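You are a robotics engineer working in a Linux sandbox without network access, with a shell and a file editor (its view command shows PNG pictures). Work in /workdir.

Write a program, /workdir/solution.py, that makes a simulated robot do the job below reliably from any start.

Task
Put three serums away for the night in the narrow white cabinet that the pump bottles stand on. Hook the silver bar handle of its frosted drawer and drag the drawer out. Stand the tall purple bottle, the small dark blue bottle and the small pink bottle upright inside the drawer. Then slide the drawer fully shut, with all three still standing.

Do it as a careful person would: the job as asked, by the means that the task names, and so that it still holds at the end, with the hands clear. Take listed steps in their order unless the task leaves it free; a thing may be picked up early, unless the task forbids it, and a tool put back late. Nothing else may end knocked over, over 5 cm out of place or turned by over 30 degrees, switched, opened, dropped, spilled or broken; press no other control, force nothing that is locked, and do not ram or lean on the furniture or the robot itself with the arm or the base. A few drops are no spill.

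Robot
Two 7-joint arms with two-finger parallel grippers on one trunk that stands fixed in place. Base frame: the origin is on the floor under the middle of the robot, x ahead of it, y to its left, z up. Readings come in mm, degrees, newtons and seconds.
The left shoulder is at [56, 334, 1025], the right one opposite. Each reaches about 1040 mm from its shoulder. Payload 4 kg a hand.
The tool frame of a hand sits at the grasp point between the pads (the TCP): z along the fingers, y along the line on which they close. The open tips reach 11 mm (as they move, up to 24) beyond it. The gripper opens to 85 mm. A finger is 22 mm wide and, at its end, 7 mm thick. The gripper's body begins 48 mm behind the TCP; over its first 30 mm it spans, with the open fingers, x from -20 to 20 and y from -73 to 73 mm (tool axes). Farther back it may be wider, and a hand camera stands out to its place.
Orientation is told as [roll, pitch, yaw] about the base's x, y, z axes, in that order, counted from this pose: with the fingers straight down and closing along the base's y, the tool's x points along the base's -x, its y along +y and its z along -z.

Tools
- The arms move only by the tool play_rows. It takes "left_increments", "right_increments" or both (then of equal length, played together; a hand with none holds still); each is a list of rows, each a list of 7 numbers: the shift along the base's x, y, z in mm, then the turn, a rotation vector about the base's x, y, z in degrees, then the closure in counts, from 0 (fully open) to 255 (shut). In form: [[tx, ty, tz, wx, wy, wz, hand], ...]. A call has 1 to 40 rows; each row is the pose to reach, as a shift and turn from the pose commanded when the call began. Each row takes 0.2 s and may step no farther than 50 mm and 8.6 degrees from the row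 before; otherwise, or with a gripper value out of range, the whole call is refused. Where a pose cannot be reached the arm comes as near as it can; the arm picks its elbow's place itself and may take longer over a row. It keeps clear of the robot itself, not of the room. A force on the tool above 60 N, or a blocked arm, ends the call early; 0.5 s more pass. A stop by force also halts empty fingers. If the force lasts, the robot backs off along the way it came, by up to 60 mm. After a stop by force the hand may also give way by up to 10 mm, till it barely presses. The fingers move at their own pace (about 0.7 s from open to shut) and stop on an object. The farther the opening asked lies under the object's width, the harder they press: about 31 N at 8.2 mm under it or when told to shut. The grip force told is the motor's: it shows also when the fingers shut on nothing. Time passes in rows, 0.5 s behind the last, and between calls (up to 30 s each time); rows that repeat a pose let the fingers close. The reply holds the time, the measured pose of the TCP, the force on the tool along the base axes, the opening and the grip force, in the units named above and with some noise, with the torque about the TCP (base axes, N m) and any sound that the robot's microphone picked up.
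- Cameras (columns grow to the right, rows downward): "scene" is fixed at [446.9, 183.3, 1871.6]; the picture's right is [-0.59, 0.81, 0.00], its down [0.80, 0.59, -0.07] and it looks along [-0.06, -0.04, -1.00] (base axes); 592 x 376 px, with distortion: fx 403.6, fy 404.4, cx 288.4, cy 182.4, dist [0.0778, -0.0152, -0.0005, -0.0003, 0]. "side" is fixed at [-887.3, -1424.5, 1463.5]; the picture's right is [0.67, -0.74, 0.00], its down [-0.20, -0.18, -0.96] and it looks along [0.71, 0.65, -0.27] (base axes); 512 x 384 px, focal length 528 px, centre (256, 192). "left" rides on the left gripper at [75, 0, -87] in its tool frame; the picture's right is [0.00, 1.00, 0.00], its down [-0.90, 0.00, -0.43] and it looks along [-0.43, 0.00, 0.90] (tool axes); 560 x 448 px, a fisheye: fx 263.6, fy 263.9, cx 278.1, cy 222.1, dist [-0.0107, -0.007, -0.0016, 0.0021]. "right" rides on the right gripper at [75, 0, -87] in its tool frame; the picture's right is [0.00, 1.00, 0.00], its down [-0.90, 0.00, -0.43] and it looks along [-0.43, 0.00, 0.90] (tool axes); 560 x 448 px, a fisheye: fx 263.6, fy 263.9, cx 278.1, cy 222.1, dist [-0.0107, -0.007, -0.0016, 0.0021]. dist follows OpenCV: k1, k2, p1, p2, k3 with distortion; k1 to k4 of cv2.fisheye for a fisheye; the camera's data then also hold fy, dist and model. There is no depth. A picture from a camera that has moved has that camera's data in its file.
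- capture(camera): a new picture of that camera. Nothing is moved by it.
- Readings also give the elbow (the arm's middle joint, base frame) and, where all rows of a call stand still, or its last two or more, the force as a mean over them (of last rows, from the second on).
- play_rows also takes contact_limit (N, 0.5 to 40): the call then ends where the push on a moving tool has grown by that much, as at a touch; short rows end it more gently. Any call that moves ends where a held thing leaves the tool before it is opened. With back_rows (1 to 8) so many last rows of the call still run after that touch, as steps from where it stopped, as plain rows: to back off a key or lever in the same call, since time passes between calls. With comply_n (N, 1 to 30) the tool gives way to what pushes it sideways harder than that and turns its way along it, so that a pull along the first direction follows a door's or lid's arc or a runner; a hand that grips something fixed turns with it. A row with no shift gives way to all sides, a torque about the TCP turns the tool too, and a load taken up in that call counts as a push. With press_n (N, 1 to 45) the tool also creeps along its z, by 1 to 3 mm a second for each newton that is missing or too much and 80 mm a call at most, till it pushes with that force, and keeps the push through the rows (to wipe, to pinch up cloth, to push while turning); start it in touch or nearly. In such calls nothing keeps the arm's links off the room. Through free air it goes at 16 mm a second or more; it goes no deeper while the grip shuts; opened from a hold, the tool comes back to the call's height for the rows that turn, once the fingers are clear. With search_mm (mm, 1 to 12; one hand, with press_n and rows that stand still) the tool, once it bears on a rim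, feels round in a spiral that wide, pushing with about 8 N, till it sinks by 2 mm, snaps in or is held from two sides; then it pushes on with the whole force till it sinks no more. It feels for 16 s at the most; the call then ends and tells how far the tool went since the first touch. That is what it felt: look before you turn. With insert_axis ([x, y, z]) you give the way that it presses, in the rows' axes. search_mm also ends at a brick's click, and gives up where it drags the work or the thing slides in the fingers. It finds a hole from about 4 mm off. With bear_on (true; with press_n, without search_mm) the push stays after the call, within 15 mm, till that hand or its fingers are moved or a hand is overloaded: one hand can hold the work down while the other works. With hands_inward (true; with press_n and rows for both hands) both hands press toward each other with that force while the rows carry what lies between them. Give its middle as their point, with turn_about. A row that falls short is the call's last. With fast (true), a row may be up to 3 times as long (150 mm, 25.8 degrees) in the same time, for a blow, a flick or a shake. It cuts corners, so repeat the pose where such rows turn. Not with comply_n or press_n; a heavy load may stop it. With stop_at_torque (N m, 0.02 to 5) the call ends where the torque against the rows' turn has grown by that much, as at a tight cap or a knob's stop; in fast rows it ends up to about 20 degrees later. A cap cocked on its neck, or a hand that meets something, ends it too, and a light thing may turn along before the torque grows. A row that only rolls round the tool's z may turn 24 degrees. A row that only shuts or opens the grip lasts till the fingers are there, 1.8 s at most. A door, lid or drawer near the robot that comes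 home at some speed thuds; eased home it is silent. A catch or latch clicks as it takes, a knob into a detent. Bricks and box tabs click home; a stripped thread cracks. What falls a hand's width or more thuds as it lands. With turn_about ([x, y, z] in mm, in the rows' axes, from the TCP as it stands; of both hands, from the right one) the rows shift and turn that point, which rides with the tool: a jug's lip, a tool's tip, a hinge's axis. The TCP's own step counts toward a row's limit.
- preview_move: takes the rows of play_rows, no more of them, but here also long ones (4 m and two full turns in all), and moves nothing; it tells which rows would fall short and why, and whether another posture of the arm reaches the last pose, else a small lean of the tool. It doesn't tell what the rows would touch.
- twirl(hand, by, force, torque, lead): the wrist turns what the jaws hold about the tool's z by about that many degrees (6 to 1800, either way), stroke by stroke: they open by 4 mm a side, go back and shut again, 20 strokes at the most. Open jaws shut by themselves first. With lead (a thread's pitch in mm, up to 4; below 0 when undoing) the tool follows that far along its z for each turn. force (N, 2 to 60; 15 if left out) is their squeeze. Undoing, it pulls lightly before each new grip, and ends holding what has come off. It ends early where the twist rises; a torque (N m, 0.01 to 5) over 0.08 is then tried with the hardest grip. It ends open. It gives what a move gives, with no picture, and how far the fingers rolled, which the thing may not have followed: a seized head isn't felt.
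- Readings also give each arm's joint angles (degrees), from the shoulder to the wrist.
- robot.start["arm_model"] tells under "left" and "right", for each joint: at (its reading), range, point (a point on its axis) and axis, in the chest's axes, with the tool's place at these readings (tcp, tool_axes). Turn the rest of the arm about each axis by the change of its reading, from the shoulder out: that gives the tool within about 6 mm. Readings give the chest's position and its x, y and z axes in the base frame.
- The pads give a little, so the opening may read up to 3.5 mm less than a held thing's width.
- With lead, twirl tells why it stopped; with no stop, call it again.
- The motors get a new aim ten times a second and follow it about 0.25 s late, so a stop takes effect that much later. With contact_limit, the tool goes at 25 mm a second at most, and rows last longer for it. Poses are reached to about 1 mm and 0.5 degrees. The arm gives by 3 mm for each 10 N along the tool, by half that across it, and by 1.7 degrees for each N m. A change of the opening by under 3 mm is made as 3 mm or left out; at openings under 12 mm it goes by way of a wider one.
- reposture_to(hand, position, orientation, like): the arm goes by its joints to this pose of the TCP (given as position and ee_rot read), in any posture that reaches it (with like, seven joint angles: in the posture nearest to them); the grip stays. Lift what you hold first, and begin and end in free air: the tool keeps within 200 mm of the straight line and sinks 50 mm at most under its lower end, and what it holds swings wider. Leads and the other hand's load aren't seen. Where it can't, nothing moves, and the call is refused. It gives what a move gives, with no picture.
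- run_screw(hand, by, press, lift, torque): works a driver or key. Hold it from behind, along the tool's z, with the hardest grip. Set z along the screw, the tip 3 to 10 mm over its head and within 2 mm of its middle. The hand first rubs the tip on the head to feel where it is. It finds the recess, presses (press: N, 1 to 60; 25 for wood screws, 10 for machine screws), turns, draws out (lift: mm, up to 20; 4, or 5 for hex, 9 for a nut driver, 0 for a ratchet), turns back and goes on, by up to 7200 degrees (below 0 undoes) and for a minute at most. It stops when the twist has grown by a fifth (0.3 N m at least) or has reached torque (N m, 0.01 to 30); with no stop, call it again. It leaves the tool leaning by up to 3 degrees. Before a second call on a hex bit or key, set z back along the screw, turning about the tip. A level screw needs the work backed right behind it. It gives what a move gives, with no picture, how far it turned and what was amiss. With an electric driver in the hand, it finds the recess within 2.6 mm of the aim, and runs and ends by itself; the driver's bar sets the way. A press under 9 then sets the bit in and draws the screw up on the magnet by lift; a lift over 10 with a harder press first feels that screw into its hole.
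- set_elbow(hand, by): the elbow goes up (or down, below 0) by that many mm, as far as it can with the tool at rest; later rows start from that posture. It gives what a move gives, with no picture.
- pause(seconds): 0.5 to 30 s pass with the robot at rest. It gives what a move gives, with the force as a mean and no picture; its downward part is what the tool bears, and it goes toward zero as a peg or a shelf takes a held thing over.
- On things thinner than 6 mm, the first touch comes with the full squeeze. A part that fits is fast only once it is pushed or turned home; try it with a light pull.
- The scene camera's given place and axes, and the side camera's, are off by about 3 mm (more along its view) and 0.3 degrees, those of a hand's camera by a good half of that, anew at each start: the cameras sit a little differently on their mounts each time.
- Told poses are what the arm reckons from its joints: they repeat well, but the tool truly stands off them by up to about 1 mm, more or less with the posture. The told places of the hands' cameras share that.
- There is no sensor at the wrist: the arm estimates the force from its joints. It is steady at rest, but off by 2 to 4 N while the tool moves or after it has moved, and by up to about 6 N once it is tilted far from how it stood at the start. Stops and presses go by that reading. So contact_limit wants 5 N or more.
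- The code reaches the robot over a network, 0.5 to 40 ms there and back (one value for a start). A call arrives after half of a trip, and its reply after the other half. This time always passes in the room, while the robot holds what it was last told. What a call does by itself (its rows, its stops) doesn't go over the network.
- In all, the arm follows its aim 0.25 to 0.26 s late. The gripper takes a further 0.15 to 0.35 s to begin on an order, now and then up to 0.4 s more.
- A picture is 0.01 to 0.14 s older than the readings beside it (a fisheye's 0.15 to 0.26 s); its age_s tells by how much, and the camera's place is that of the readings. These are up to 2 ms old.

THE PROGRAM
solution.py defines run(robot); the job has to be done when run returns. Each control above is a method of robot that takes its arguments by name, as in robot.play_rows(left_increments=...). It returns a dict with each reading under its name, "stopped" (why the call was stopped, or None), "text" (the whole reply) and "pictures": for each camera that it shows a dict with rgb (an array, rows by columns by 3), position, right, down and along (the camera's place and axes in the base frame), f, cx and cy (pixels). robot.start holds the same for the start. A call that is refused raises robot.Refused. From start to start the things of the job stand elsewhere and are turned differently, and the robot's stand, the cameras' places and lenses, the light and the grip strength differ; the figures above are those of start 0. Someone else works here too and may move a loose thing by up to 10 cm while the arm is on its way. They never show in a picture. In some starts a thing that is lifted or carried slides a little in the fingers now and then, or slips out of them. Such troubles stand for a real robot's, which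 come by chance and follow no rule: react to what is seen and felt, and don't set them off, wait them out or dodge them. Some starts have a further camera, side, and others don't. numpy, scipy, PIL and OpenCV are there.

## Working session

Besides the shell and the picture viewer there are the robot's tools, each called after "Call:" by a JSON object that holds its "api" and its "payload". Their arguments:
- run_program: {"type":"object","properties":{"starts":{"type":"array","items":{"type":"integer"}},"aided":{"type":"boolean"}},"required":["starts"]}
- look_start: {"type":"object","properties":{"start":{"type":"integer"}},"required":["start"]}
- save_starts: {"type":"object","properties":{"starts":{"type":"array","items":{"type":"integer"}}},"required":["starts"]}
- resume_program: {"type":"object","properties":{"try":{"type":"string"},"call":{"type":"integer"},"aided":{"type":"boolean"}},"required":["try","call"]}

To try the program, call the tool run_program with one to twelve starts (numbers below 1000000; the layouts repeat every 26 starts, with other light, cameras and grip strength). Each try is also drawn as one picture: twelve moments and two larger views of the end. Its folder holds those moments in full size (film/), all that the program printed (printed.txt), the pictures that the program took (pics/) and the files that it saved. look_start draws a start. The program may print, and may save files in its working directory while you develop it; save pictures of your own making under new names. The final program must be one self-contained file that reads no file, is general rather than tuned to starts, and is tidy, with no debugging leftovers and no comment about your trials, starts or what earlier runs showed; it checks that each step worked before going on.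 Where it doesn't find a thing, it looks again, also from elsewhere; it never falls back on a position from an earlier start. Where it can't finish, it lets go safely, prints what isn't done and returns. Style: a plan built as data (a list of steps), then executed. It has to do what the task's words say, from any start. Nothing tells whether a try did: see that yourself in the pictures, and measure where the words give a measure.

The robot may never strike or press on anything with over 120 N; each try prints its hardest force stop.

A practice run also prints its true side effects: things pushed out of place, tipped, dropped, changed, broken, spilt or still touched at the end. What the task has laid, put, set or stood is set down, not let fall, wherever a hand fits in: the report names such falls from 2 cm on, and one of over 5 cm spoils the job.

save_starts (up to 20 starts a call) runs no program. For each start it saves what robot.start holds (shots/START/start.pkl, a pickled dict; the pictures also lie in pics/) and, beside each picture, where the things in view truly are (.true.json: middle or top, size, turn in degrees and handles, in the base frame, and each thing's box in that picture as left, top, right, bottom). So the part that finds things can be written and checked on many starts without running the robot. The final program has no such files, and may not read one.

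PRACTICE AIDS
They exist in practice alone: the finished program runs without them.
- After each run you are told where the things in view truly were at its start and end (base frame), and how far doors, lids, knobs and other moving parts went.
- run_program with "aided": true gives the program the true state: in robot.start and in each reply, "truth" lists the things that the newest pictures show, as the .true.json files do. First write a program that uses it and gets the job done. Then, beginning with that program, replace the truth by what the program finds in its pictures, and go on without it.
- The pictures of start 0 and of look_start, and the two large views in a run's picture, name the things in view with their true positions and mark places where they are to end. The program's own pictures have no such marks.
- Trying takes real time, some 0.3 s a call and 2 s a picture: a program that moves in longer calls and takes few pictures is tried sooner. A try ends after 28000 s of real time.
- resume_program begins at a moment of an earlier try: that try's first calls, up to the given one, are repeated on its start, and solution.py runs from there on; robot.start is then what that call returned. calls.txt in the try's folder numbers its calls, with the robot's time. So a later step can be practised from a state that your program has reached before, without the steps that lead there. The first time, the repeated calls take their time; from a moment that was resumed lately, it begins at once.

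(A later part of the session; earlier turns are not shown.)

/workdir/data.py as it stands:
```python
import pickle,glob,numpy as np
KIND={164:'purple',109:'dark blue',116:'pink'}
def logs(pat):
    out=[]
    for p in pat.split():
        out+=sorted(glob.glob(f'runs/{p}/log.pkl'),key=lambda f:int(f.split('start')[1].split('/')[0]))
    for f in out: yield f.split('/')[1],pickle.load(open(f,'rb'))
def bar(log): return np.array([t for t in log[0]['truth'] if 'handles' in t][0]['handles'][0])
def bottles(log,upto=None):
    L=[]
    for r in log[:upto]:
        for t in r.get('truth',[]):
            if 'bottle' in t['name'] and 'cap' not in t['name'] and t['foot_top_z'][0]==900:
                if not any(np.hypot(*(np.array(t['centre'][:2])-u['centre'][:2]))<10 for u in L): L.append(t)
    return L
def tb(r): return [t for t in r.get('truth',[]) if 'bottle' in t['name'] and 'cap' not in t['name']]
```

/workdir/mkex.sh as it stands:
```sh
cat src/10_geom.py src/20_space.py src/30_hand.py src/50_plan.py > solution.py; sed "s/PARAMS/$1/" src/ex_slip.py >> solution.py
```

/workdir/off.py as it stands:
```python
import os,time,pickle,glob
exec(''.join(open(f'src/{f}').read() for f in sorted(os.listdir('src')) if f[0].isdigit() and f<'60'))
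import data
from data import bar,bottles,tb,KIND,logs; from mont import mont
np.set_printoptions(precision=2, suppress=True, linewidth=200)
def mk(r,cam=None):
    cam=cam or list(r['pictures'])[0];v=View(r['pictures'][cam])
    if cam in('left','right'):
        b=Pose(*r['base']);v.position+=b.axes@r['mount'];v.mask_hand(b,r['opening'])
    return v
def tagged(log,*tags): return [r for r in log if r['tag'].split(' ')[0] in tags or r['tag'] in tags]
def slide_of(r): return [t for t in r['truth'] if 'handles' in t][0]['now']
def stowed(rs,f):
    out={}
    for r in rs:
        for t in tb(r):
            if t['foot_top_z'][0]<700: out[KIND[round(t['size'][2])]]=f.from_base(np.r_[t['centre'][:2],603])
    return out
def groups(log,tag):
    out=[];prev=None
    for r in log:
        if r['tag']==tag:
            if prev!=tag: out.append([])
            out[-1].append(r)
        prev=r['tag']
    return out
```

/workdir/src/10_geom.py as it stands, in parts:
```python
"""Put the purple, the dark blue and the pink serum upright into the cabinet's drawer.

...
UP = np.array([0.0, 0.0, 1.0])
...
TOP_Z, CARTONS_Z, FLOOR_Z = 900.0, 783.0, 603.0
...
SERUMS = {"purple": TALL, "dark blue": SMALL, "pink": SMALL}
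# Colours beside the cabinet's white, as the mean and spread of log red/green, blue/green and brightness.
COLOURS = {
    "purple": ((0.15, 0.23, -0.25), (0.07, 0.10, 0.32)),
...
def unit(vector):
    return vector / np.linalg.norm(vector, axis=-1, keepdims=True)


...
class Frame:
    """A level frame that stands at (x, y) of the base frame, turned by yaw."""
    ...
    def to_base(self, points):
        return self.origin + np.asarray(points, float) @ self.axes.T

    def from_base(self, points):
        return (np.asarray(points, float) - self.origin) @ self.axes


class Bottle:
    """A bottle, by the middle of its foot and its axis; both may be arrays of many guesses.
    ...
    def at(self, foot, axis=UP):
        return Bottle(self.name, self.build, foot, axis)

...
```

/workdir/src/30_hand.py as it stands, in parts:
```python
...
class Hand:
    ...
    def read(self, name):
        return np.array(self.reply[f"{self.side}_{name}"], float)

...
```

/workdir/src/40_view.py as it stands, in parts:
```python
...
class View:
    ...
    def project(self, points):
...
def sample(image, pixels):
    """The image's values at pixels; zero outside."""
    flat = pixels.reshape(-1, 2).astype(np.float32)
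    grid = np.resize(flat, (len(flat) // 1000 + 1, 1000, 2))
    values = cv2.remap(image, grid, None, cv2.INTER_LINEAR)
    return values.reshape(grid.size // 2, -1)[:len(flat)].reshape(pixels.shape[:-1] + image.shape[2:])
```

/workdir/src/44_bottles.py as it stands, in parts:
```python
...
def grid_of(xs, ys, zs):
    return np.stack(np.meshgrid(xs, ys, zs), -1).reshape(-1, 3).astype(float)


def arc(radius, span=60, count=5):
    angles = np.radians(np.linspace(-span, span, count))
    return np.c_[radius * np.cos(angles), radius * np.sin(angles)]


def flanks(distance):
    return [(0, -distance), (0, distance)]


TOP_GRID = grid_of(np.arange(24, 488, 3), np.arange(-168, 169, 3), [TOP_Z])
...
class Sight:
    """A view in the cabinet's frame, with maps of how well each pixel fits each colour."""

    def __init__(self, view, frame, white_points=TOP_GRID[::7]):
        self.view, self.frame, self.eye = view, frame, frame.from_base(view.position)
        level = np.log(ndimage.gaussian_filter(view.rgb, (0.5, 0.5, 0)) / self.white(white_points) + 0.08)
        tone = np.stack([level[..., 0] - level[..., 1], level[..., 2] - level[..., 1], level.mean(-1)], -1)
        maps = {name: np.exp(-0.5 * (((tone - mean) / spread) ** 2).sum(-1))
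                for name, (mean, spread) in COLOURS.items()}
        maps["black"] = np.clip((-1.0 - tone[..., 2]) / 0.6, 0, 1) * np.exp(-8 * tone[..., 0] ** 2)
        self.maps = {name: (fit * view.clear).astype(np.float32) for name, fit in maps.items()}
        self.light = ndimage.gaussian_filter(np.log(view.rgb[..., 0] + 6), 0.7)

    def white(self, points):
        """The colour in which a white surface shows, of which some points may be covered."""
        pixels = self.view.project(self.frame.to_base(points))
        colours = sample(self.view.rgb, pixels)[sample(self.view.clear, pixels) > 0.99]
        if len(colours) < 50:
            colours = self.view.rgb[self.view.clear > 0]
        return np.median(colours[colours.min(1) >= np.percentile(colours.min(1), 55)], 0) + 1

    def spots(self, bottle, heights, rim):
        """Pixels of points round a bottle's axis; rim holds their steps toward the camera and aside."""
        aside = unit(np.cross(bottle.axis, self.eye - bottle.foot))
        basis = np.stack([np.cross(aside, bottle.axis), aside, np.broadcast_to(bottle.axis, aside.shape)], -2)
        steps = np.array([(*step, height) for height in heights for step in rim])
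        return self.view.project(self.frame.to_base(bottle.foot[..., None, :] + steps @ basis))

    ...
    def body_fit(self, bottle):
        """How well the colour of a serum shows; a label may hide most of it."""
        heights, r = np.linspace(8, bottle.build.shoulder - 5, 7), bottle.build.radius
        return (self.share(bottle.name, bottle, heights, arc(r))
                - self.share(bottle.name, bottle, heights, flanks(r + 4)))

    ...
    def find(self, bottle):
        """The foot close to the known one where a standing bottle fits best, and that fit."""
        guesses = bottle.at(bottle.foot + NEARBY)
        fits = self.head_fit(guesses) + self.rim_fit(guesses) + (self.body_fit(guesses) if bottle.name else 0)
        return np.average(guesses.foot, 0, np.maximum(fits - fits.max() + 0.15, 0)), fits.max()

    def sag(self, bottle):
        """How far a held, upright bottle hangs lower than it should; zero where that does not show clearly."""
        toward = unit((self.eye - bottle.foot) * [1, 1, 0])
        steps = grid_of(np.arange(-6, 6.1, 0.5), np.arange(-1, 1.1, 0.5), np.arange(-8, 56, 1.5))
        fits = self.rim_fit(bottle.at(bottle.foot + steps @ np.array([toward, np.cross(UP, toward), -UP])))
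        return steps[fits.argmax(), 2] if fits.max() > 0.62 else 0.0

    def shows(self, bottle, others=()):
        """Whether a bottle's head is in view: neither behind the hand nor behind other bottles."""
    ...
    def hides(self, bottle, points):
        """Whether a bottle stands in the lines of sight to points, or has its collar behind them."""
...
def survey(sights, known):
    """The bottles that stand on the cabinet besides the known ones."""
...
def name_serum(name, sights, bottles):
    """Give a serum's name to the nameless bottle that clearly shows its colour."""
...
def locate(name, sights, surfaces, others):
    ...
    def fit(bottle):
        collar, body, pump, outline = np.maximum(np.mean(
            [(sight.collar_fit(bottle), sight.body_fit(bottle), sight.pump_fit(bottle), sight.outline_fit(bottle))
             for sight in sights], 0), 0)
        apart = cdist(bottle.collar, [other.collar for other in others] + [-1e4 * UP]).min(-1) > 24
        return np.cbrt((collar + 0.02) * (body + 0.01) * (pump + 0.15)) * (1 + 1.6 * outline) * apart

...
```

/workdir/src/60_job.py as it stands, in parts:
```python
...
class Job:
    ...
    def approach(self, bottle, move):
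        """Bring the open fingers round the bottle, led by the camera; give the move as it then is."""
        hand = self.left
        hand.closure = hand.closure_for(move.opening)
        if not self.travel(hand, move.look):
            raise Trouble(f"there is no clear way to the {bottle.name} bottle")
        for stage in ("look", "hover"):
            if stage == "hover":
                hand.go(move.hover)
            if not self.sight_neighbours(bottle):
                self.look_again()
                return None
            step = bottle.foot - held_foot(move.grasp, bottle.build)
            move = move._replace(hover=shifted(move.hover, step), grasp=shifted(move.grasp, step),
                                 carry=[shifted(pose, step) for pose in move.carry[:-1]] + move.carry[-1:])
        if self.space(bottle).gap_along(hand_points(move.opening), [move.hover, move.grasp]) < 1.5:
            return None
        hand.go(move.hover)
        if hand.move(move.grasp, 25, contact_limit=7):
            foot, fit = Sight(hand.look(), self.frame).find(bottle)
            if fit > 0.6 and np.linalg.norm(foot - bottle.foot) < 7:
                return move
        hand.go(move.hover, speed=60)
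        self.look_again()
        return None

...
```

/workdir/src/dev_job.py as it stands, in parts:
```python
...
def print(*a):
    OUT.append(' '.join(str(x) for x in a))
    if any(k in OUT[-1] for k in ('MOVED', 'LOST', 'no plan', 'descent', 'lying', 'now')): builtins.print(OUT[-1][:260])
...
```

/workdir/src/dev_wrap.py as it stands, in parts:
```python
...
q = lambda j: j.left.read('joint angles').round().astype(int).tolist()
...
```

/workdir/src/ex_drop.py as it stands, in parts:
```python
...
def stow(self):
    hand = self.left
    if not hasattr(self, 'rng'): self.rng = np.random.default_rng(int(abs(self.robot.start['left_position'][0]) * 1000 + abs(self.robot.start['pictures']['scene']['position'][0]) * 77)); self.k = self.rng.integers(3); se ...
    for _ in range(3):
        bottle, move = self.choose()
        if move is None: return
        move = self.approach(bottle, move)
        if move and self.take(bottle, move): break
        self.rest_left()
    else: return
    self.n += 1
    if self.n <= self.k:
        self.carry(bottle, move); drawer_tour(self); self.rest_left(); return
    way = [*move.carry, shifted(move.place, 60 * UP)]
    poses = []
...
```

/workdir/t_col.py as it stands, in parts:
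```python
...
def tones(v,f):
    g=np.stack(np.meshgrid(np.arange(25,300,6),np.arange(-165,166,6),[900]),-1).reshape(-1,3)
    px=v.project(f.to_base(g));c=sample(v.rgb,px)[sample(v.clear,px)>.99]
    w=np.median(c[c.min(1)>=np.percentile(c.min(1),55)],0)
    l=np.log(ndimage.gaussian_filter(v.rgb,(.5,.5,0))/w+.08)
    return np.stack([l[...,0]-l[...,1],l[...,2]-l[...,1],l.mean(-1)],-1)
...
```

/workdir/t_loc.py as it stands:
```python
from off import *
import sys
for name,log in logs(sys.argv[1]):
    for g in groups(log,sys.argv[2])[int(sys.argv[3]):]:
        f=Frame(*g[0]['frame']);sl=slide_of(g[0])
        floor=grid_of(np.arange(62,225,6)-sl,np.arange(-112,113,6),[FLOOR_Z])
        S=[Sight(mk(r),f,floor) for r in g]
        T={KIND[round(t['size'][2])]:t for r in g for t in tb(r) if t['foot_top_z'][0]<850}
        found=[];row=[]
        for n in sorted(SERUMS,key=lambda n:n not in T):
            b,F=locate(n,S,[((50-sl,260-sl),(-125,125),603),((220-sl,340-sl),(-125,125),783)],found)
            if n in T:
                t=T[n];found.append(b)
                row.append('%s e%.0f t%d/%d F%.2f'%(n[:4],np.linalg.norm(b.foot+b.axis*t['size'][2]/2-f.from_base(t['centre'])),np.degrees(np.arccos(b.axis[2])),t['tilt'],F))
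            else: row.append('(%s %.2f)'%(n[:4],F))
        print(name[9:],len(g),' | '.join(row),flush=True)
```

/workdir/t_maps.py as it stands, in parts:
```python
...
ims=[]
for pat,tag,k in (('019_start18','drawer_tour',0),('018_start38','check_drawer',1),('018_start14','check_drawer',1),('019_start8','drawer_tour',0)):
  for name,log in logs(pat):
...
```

View /workdir/tmp/m.png

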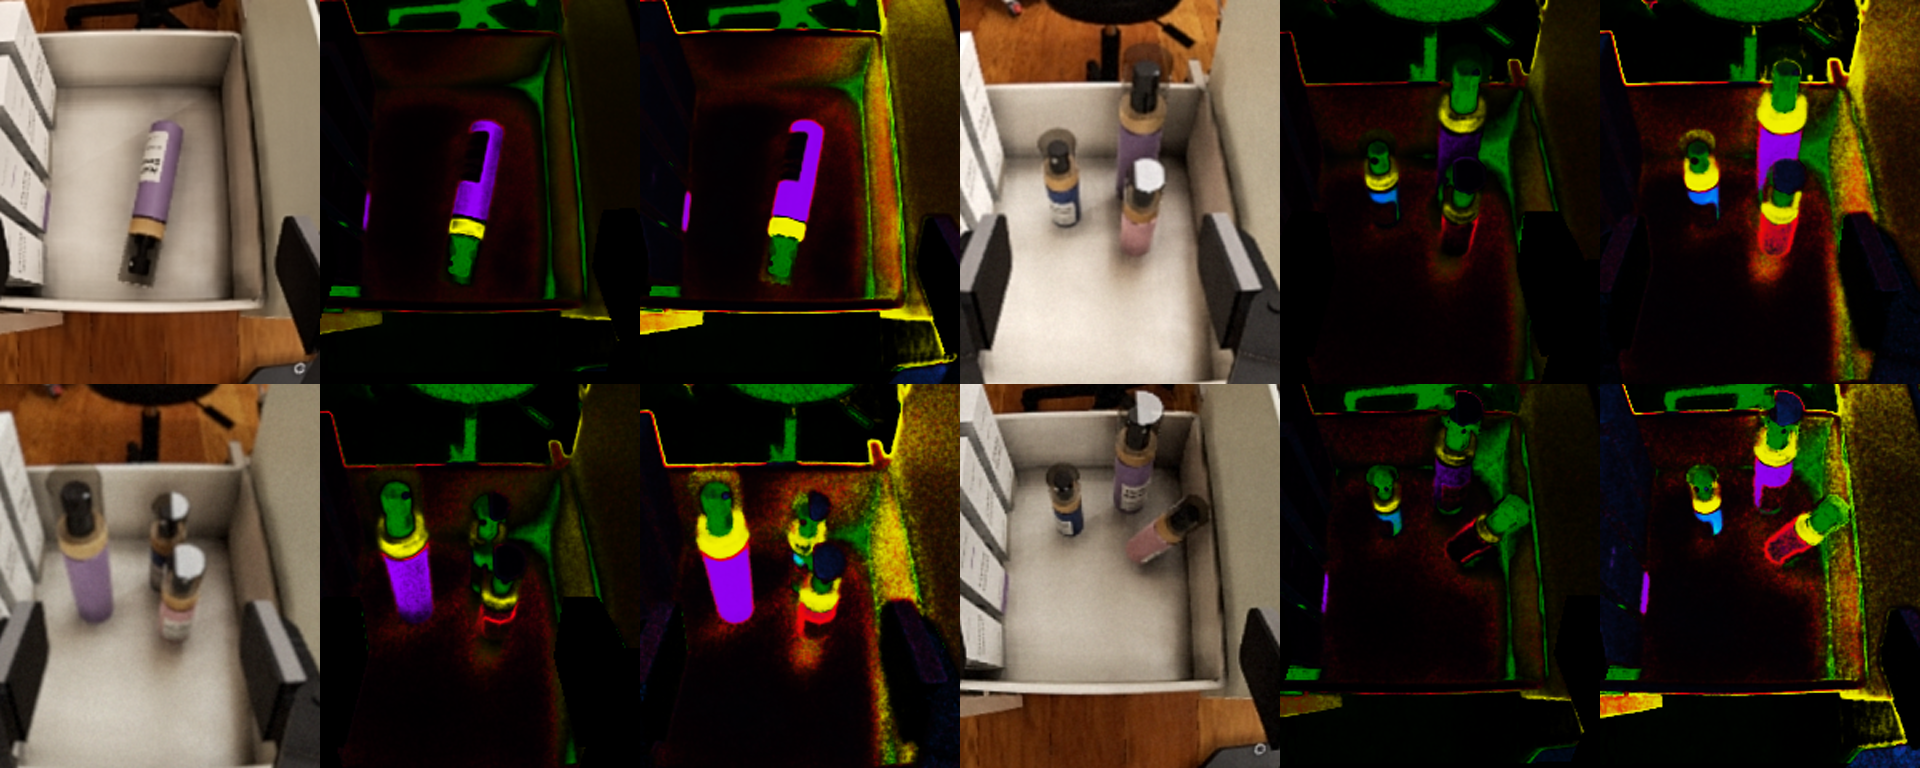

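```bash
cd /workdir && cat > t_tone.py <<'E'
from off import *
acc={}
for pat,tag in (('019*','drawer_tour'),('018* 017*','check_drawer')):
  for name,log in logs(pat):
    for g in groups(log,tag):
      f=Frame(*g[0]['frame']);sl=slide_of(g[0])
      floor=grid_of(np.arange(62,225,6)-sl,np.arange(-112,113,6),[FLOOR_Z])
      T={KIND[round(t['size'][2])]:t for r in g for t in tb(r) if t['foot_top_z'][0]<850}
      caps=[f.from_base(t['centre']) for q in g for t in q['truth'] if 'cap' in t['name']]
      B=[]
      for n,t in T.items():
          c=f.from_base(t['centre']);ax=UP
          if t['tilt']>3:
              k=[q for q in caps if abs(np.linalg.norm(q-c)-(SERUMS[n].height*.8625-t['size'][2]/2))<2.5]
              if not k: continue
              ax=unit(k[0]-c)
          B.append(Bottle(n,SERUMS[n],c-ax*t['size'][2]/2,ax))
      for r in g:
        v=mk(r);s=Sight.__new__(Sight);s.view,s.frame,s.eye=v,f,f.from_base(v.position)
        level=np.log(ndimage.gaussian_filter(v.rgb,(0.5,0.5,0))/s.white(floor)+0.08)
        tone=np.stack([level[...,0]-level[...,1],level[...,2]-level[...,1],level.mean(-1)],-1).astype(np.float32)
        for b in B:
            u=b.build
            if any(o is not b and s.hides(o,b.foot+b.axis*h) for o in B for h in (20,60,90)): continue
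            acc.setdefault(b.name,[]).append(sample(tone,s.spots(b,np.linspace(12,u.shoulder-6,7),arc(u.radius,40,3))))
            acc.setdefault('gold',[]).append(sample(tone,s.spots(b,[u.neck-9,u.neck-5],arc(u.radius,40,3))))
            acc.setdefault('black',[]).append(sample(tone,s.spots(b,[u.neck+12],flanks(3))))
        wall=grid_of([47-sl],np.arange(-120,120,12),np.arange(610,700,10))
        if len(B)==1:
            acc.setdefault('wall',[]).append(sample(tone,v.project(f.to_base(wall))))
            acc.setdefault('floor',[]).append(sample(tone,v.project(f.to_base(floor[::5]))))
import matplotlib; matplotlib.use('Agg'); import matplotlib.pyplot as P
fig,A=P.subplots(1,2,figsize=(16,7))
for k,c in (('floor','0.6'),('wall','brown'),('black','k'),('purple','m'),('dark blue','b'),('pink','r'),('gold','y')):
    a=np.vstack(acc[k]);a=a[np.random.permutation(len(a))[:1500]]
    A[0].plot(a[:,0],a[:,1],'.',ms=2,c=c);A[1].plot(a[:,0]-(a[:,1] if 0 else 0),a[:,2],'.',ms=2,c=c)
for a in A:a.grid()
P.tight_layout();P.savefig('tmp/m.png',dpi=90)
pickle.dump(acc,open('tmp/tones.pkl','wb'))
E
python t_tone.py 2>&1 | tail -3
```

```text
    import matplotlib; matplotlib.use('Agg'); import matplotlib.pyplot as P
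    ^^^^^^^^^^^^^^^^^
ModuleNotFoundError: No module named 'matplotlib'
```

```bash
cd /workdir && sed -i '/^import matplotlib/,$d' t_tone.py && cat >> t_tone.py <<'E'
pickle.dump(acc,open('tmp/tones.pkl','wb'))
im=np.full((600,1400,3),255,np.uint8)
X=lambda r:int(250+r*800)
for t in np.arange(-.3,.51,.1):
    for o in (0,700): cv2.line(im,(X(t)+o,0),(X(t)+o,600),(220,220,220));cv2.putText(im,'%.1f'%t,(X(t)+o,595),0,.4,(0,0,0))
for t in np.arange(-.6,.61,.1): cv2.putText(im,'%.1f'%t,(0,int(300-t*450)),0,.4,(0,0,0));cv2.putText(im,'%.1f'%(t*2.5-1),(700,int(300-t*450)),0,.4,(0,0,0))
for k,c in (('floor',(170,170,170)),('wall',(0,160,0)),('black',(0,0,0)),('purple',(200,0,160)),('dark blue',(255,80,0)),('pink',(0,0,255)),('gold',(0,190,220))):
    a=np.vstack(acc[k]);a=a[np.random.permutation(len(a))[:1200]]
    for p in a: cv2.circle(im,(X(p[0]),int(300-p[1]*450)),1,c,-1);cv2.circle(im,(X(p[0])+700,int(300-(p[2]+1)/2.5*450)),1,c,-1)
cv2.imwrite('tmp/m.png',im)
E
python t_tone.py 2>&1 | tail -3
```

```text
(no output)
```

View /workdir/tmp/m.png

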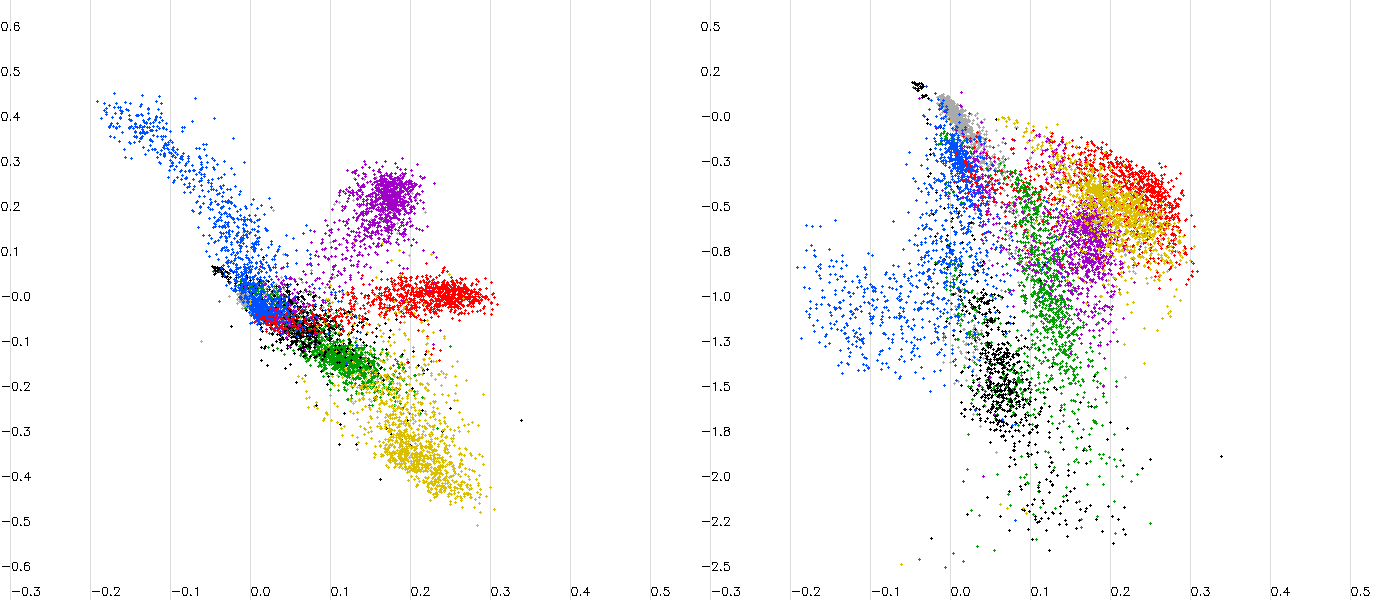

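```bash
cd /workdir && cat > ed.py <<'E'
def sub(path,old,new,cnt=1):
    path='src/'+path
    s=open(path).read(); assert s.count(old)>=1,(path,old); open(path,'w').write(s.replace(old,new,cnt))
E
python - <<'E'
from ed import sub
sub('10_geom.py','''# Colours beside the cabinet's white, as the mean and spread of log red/green, blue/green and brightness.
COLOURS = {''','''# Colours beside the cabinet's white, as the mean and spread of log red/green, blue/green and brightness:
# on its top, and in the shade of its drawer.
LIT = {''')
sub('10_geom.py','''}
Pose =''','''}
SHADED = {
    "purple": ((0.17, 0.21, -0.60), (0.05, 0.08, 0.45)),
    "dark blue": ((-0.11, 0.33, -1.00), (0.08, 0.13, 0.45)),
    "pink": ((0.22, 0.00, -0.35), (0.06, 0.045, 0.35)),
    "gold": ((0.21, -0.36, -0.50), (0.06, 0.085, 0.35)),
}
Pose =''')
sub('44_bottles.py','white_points=TOP_GRID[::7]):','white_points=TOP_GRID[::7], colours=LIT):')
sub('44_bottles.py','COLOURS.items()','colours.items()')
E
sed -i 's/Sight(mk(r),f,floor)/Sight(mk(r),f,floor,SHADED)/' t_loc.py
export OMP_NUM_THREADS=1; (python t_loc.py '019*' drawer_tour -1 > tmp/a.txt &  python t_loc.py '018*' check_drawer -1 > tmp/b.txt; wait); cat tmp/a.txt; echo; cat tmp/b.txt
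```

```text
0 4 purp e3 t0/0 F0.48 | (dark 0.17) | (pink 0.20)
1 4 purp e5 t0/0 F0.73 | dark e4 t27/26 F0.74 | pink e5 t0/0 F0.90
2 4 purp e5 t16/15 F0.41 | (dark 0.11) | (pink 0.11)
3 4 purp e3 t0/0 F0.57 | (dark 0.22) | (pink 0.25)
4 4 purp e7 t86/90 F0.47 | (dark 0.20) | (pink 0.21)
5 4 purp e3 t0/0 F0.74 | dark e3 t0/0 F0.66 | pink e1 t90/90 F0.32
7 4 purp e2 t0/0 F0.61 | dark e3 t0/0 F0.73 | pink e10 t31/15 F0.47
8 4 purp e2 t0/0 F0.66 | dark e1 t0/0 F0.87 | pink e4 t29/23 F0.74
10 4 purp e12 t17/0 F0.74 | dark e9 t80/90 F1.01 | (pink 0.25)
11 4 purp e2 t0/0 F0.78 | dark e28 t58/90 F1.13 | (pink 0.30)
17 4 purp e1 t0/0 F0.76 | dark e1 t90/90 F1.20 | (pink 0.31)
18 4 purp e2 t90/90 F1.10 | (dark 0.23) | (pink 0.23)

6 3 purp e2 t0/0 F0.66 | dark e2 t0/0 F0.87 | pink e3 t9/0 F0.64
9 2 purp e3 t0/0 F0.95 | dark e2 t0/0 F0.64 | (pink 0.29)
12 3 purp e1 t0/0 F0.76 | dark e1 t0/0 F0.79 | pink e2 t0/0 F0.58
13 3 purp e1 t0/0 F0.73 | dark e11 t25/0 F0.85 | pink e3 t9/0 F0.64
14 3 purp e2 t0/0 F0.97 | dark e72 t30/0 F0.24 | pink e5 t9/0 F0.48
15 3 purp e1 t0/0 F0.62 | dark e10 t24/0 F0.92 | pink e5 t9/0 F0.63
16 3 purp e0 t0/0 F0.76 | dark e2 t0/0 F0.88 | pink e6 t9/0 F0.64
23 3 purp e2 t0/0 F0.70 | dark e3 t0/0 F0.54 | pink e2 t0/0 F1.03
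25 2 purp e1 t0/0 F0.91 | dark e43 t25/90 F0.28 | pink e1 t0/0 F0.78
32 3 purp e3 t0/0 F0.58 | dark e2 t0/0 F0.80 | pink e3 t9/0 F0.58
35 3 purp e3 t0/0 F0.74 | dark e2 t0/0 F0.83 | pink e5 t9/0 F0.51
38 3 purp e1 t0/0 F0.74 | dark e2 t0/0 F0.73 | pink e5 t9/0 F0.58
```

```bash
cd /workdir && cp -r src tmp/src_two_tables && python - <<'E'
from ed import sub
import re
s=open('src/10_geom.py').read()
a=s.index("# Colours beside");b=s.index('Pose = ')
s=s[:a]+'''# Colours beside the cabinet's white, as the mean and spread of log red/green, blue/green and brightness.
COLOURS = {
    "purple": ((0.16, 0.23, -0.45), (0.055, 0.085, 0.50)),
    "dark blue": ((-0.13, 0.35, -0.95), (0.09, 0.14, 0.50)),
    "pink": ((0.19, 0.01, -0.25), (0.065, 0.042, 0.40)),
    "gold": ((0.19, -0.35, -0.40), (0.07, 0.09, 0.40)),
}
'''+s[b:]
open('src/10_geom.py','w').write(s)
sub('44_bottles.py',', colours=LIT):','):')
sub('44_bottles.py','''        maps = {name: np.exp(-0.5 * (((tone - mean) / spread) ** 2).sum(-1))
                for name, (mean, spread) in colours.items()}''','''        maps = {name: np.clip(2 - np.linalg.norm((tone - mean) / spread, axis=-1), 0, 1)
                for name, (mean, spread) in COLOURS.items()}''')
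sub('44_bottles.py','''        return np.cbrt((collar + 0.02) * (body + 0.01) * (pump + 0.15)) * (1 + 1.6 * outline) * apart''','''        odds = np.where(bottle.axis[:, 2] == 1, 1.2, 1) * apart
        return odds * np.cbrt((collar + 0.005) * (body + 0.005) * (pump + 0.1)) * (1 + outline)''')
E
sed -i 's/,floor,SHADED)/,floor)/' t_loc.py
cat > t_top.py <<'E'
import sys,os
if len(sys.argv)>2: os.chdir(sys.argv[2])
sys.path.insert(0,os.getcwd())
from off import *
P={'look':[],'hover':[],'grasp':[],'nb':[],'absent':[]};E={'look':[],'hover':[]};sag=[]
for name,log in logs(sys.argv[1]):
    f=Frame(*log[7]['frame']);S=[Sight(mk(r),f) for r in log[1:6]]
    B=survey(S,[])
    hue={}
    for n in SERUMS:
        h=sorted(np.mean(sorted(s.body_fit(Bottle(n,SERUMS[n],b.foot)) for s in S)[-2:]) for b in B if not b.name and b.build.radius==SERUMS[n].radius)
        hue[n]=np.round(h[-2:],2);name_serum(n,S,B)
    TB=bottles(log);T=[(f.from_base(np.r_[t['centre'][:2],900]),round(t['size'][2])) for t in TB]
    miss=[(p.round()[:2].tolist(),h) for p,h in T if min(np.linalg.norm(b.foot-p) for b in B)>9 and p[0]<200]
    extra=[b.foot[:2].tolist() for b in B if min(np.linalg.norm(b.foot-p) for p,h in T)>9 and b.foot[0]<200]
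    tr={KIND[h]:p for p,h in T if h in KIND and p[0]<190}
    err=[np.linalg.norm(b.foot-tr[b.name]).round() for b in B if b.name]
    print(name[9:],len(B),err,miss or '',extra or '',*hue.values(),flush=True)
    k=0
    for r in log[7:]:
        w=r['tag'].split(' ',1)
        if w[0] in('sight_neighbours','approach','take'):
            s=Sight(mk(r),f);b=Bottle(w[1],SERUMS[w[1]],tr[w[1]]+[2,-2,0])
            if w[0]=='take':
                sag.append(s.sag(b.at(tr[w[1]]+50*UP)));continue
            st='grasp' if w[0]=='approach' else ('look','hover')[k%2];k+=w[0]!='approach'
            foot,fit=s.find(b);P[st].append(fit)
            if st!='grasp':
                E[st].append(np.linalg.norm(foot-tr[w[1]]))
                for d in ([0,35,0],[0,-35,0],[35,0,0],[-30,0,0]):
                    if min(np.linalg.norm(p-b.foot-d) for p,h in T)>28: P['absent'].append(s.find(b.at(b.foot+d))[1])
                for o in B:
                    if not o.name and np.linalg.norm(o.foot-b.foot)<130 and s.shows(o,B): P['nb'].append(s.find(o)[1])
for k,v in P.items(): print(k,len(v),np.percentile(v,[0,5,50,95,100]))
for k,v in E.items(): print('err',k,np.percentile(v,[50,95,100]))
E
export OMP_NUM_THREADS=1; (python t_loc.py '019*' drawer_tour -1 > tmp/a.txt &  python t_loc.py '018*' check_drawer -1 > tmp/b.txt; wait); cat tmp/a.txt; echo; cat tmp/b.txt; (python t_top.py '018*' > tmp/a.txt & python t_top.py '019*' > tmp/b.txt; wait); cat tmp/a.txt tmp/b.txt | sed 's/np.float64//g'
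```

```text
0 4 purp e4 t0/0 F0.75 | (dark 0.14) | (pink 0.24)
1 4 purp e5 t0/0 F0.92 | dark e4 t27/26 F0.67 | pink e5 t0/0 F1.18
2 4 purp e5 t16/15 F0.52 | (dark 0.10) | (pink 0.08)
3 4 purp e2 t0/0 F0.66 | (dark 0.15) | (pink 0.27)
4 4 purp e5 t90/90 F0.63 | (dark 0.15) | (pink 0.19)
5 4 purp e2 t0/0 F0.89 | dark e3 t0/0 F0.69 | pink e2 t88/90 F0.52
7 4 purp e2 t0/0 F0.70 | dark e3 t0/0 F0.77 | pink e9 t0/15 F0.57
8 4 purp e1 t0/0 F0.75 | dark e1 t0/0 F0.94 | pink e1 t24/23 F0.71
10 4 purp e3 t0/0 F0.75 | dark e9 t80/90 F0.85 | (pink 0.27)
11 4 purp e2 t0/0 F0.97 | dark e12 t77/90 F1.16 | (pink 0.26)
17 4 purp e1 t0/0 F0.88 | dark e1 t90/90 F1.14 | (pink 0.25)
18 4 purp e2 t89/90 F1.13 | (dark 0.18) | (pink 0.21)

6 3 purp e2 t0/0 F0.79 | dark e2 t0/0 F0.92 | pink e2 t0/0 F0.70
9 2 purp e2 t0/0 F1.16 | dark e2 t0/0 F0.70 | (pink 0.31)
12 3 purp e1 t0/0 F0.90 | dark e2 t0/0 F0.83 | pink e1 t0/0 F0.66
13 3 purp e1 t0/0 F0.86 | dark e1 t0/0 F0.73 | pink e1 t0/0 F0.68
14 3 purp e2 t0/0 F1.27 | dark e72 t28/0 F0.18 | pink e2 t0/0 F0.51
15 3 purp e0 t0/0 F0.71 | dark e3 t0/0 F0.81 | pink e2 t0/0 F0.66
16 3 purp e0 t0/0 F0.86 | dark e2 t0/0 F0.93 | pink e3 t0/0 F0.66
23 3 purp e3 t0/0 F0.79 | dark e3 t0/0 F0.57 | pink e2 t0/0 F1.26
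25 2 purp e2 t0/0 F1.06 | dark e42 t25/90 F0.33 | pink e1 t0/0 F1.01
32 3 purp e3 t0/0 F0.71 | dark e2 t0/0 F0.83 | pink e2 t0/0 F0.63
35 3 purp e3 t0/0 F0.91 | dark e3 t0/0 F0.86 | pink e2 t0/0 F0.63
38 3 purp e2 t0/0 F0.85 | dark e1 t0/0 F0.73 | pink e2 t0/0 F0.56
6 16 [(2.0), (0.0), (1.0)]   [0.   0.61] [0.   0.62] [0.   0.94]
9 14 [(5.0), (8.0), (8.0)]   [0.   0.61] [0.   0.55] [0.02 0.59]
12 15 [(3.0), (3.0), (4.0)]   [0.   0.73] [0.  0.7] [0.09 0.7 ]
13 15 [(3.0), (5.0), (3.0)]   [0.   0.73] [0.   0.57] [0.   0.76]
14 16 [(3.0), (3.0), (9.0)] [([124.0, -51.0], 164)] [[126.0, -60.0]] [0.01 0.55] [0.   0.59] [0.   0.47]
15 14 [(1.0), (2.0), (0.0)]   [0.   0.62] [0.   0.58] [0.   0.61]
16 14 [(2.0), (2.0), (3.0)]   [0.   0.74] [0.   0.49] [0.   0.79]
23 14 [(3.0), (1.0), (6.0)]   [0.02 0.31] [0.   0.66] [0.   0.66]
25 14 [(4.0), (1.0), (6.0)]   [0.04 0.34] [0.   0.65] [0.03 0.69]
32 14 [(2.0), (2.0), (4.0)]   [0.   0.63] [0.   0.64] [0.   0.88]
35 14 [(3.0), (4.0), (7.0)]   [0.   0.65] [0.   0.67] [0.02 0.7 ]
38 15 [(2.0), (2.0), (3.0)]   [0.   0.71] [0.   0.63] [0.07 0.68]
look 36 [0.95 1.17 1.63 2.18 2.25]
hover 36 [0.93 0.96 1.08 1.22 1.26]
grasp 36 [0.82 0.88 1.02 1.85 1.91]
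nb 44 [1.06 1.15 1.48 1.78 1.81]
absent 280 [-0.06  0.    0.21  0.48  0.82]
err look [1.27 2.48 3.52]
err hover [1.24 2.03 2.83]
0 14 [(3.0), (1.0), (4.0)]   [0.   0.54] [0.   0.47] [0.01 0.57]
1 14 [(4.0), (3.0), (2.0)]   [0.   0.73] [0.   0.45] [0.   0.64]
2 15 [(3.0), (1.0), (11.0)] [([94.0, 145.0], 164)] [[102.0, 153.0]] [0.   0.74] [0.   0.57] [0.   0.42]
3 15 [(3.0), (4.0), (3.0)]   [0.   0.71] [0.   0.61] [0.   0.73]
4 14 [(4.0), (3.0), (4.0)]   [0.  0.7] [0.   0.55] [0.   0.76]
5 16 [(3.0), (3.0), (4.0)]   [0.03 0.75] [0.   0.63] [0.01 0.45]
7 15 [(3.0), (3.0), (4.0)]   [0.   0.58] [0.   0.61] [0.   0.77]
8 15 [(2.0), (4.0), (1.0)]   [0.   0.62] [0.   0.55] [0.   0.49]
10 14 [(2.0), (3.0), (1.0)]   [0.   0.71] [0.   0.44] [0.   0.91]
11 16 [(2.0), (4.0), (1.0)]   [0.   0.73] [0.   0.65] [0.01 0.77]
17 14 [(1.0), (5.0), (2.0)]   [0.   0.61] [0.   0.49] [0.01 0.7 ]
18 15 [(2.0), (1.0), (10.0)] [([77.0, -69.0], 164)] [[87.0, -69.0]] [0.04 0.7 ] [0.   0.52] [0.03 0.77]
look 24 [1.31 1.42 1.73 2.16 2.19]
hover 24 [1.   1.   1.2  1.39 1.44]
grasp 24 [0.81 0.82 1.01 1.22 1.24]
nb 38 [1.12 1.27 1.55 1.74 1.85]
absent 188 [-0.02  0.02  0.19  0.53  0.72]
err look [1.08 3.43 3.71]
err hover [1.27 3.21 3.54]
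```

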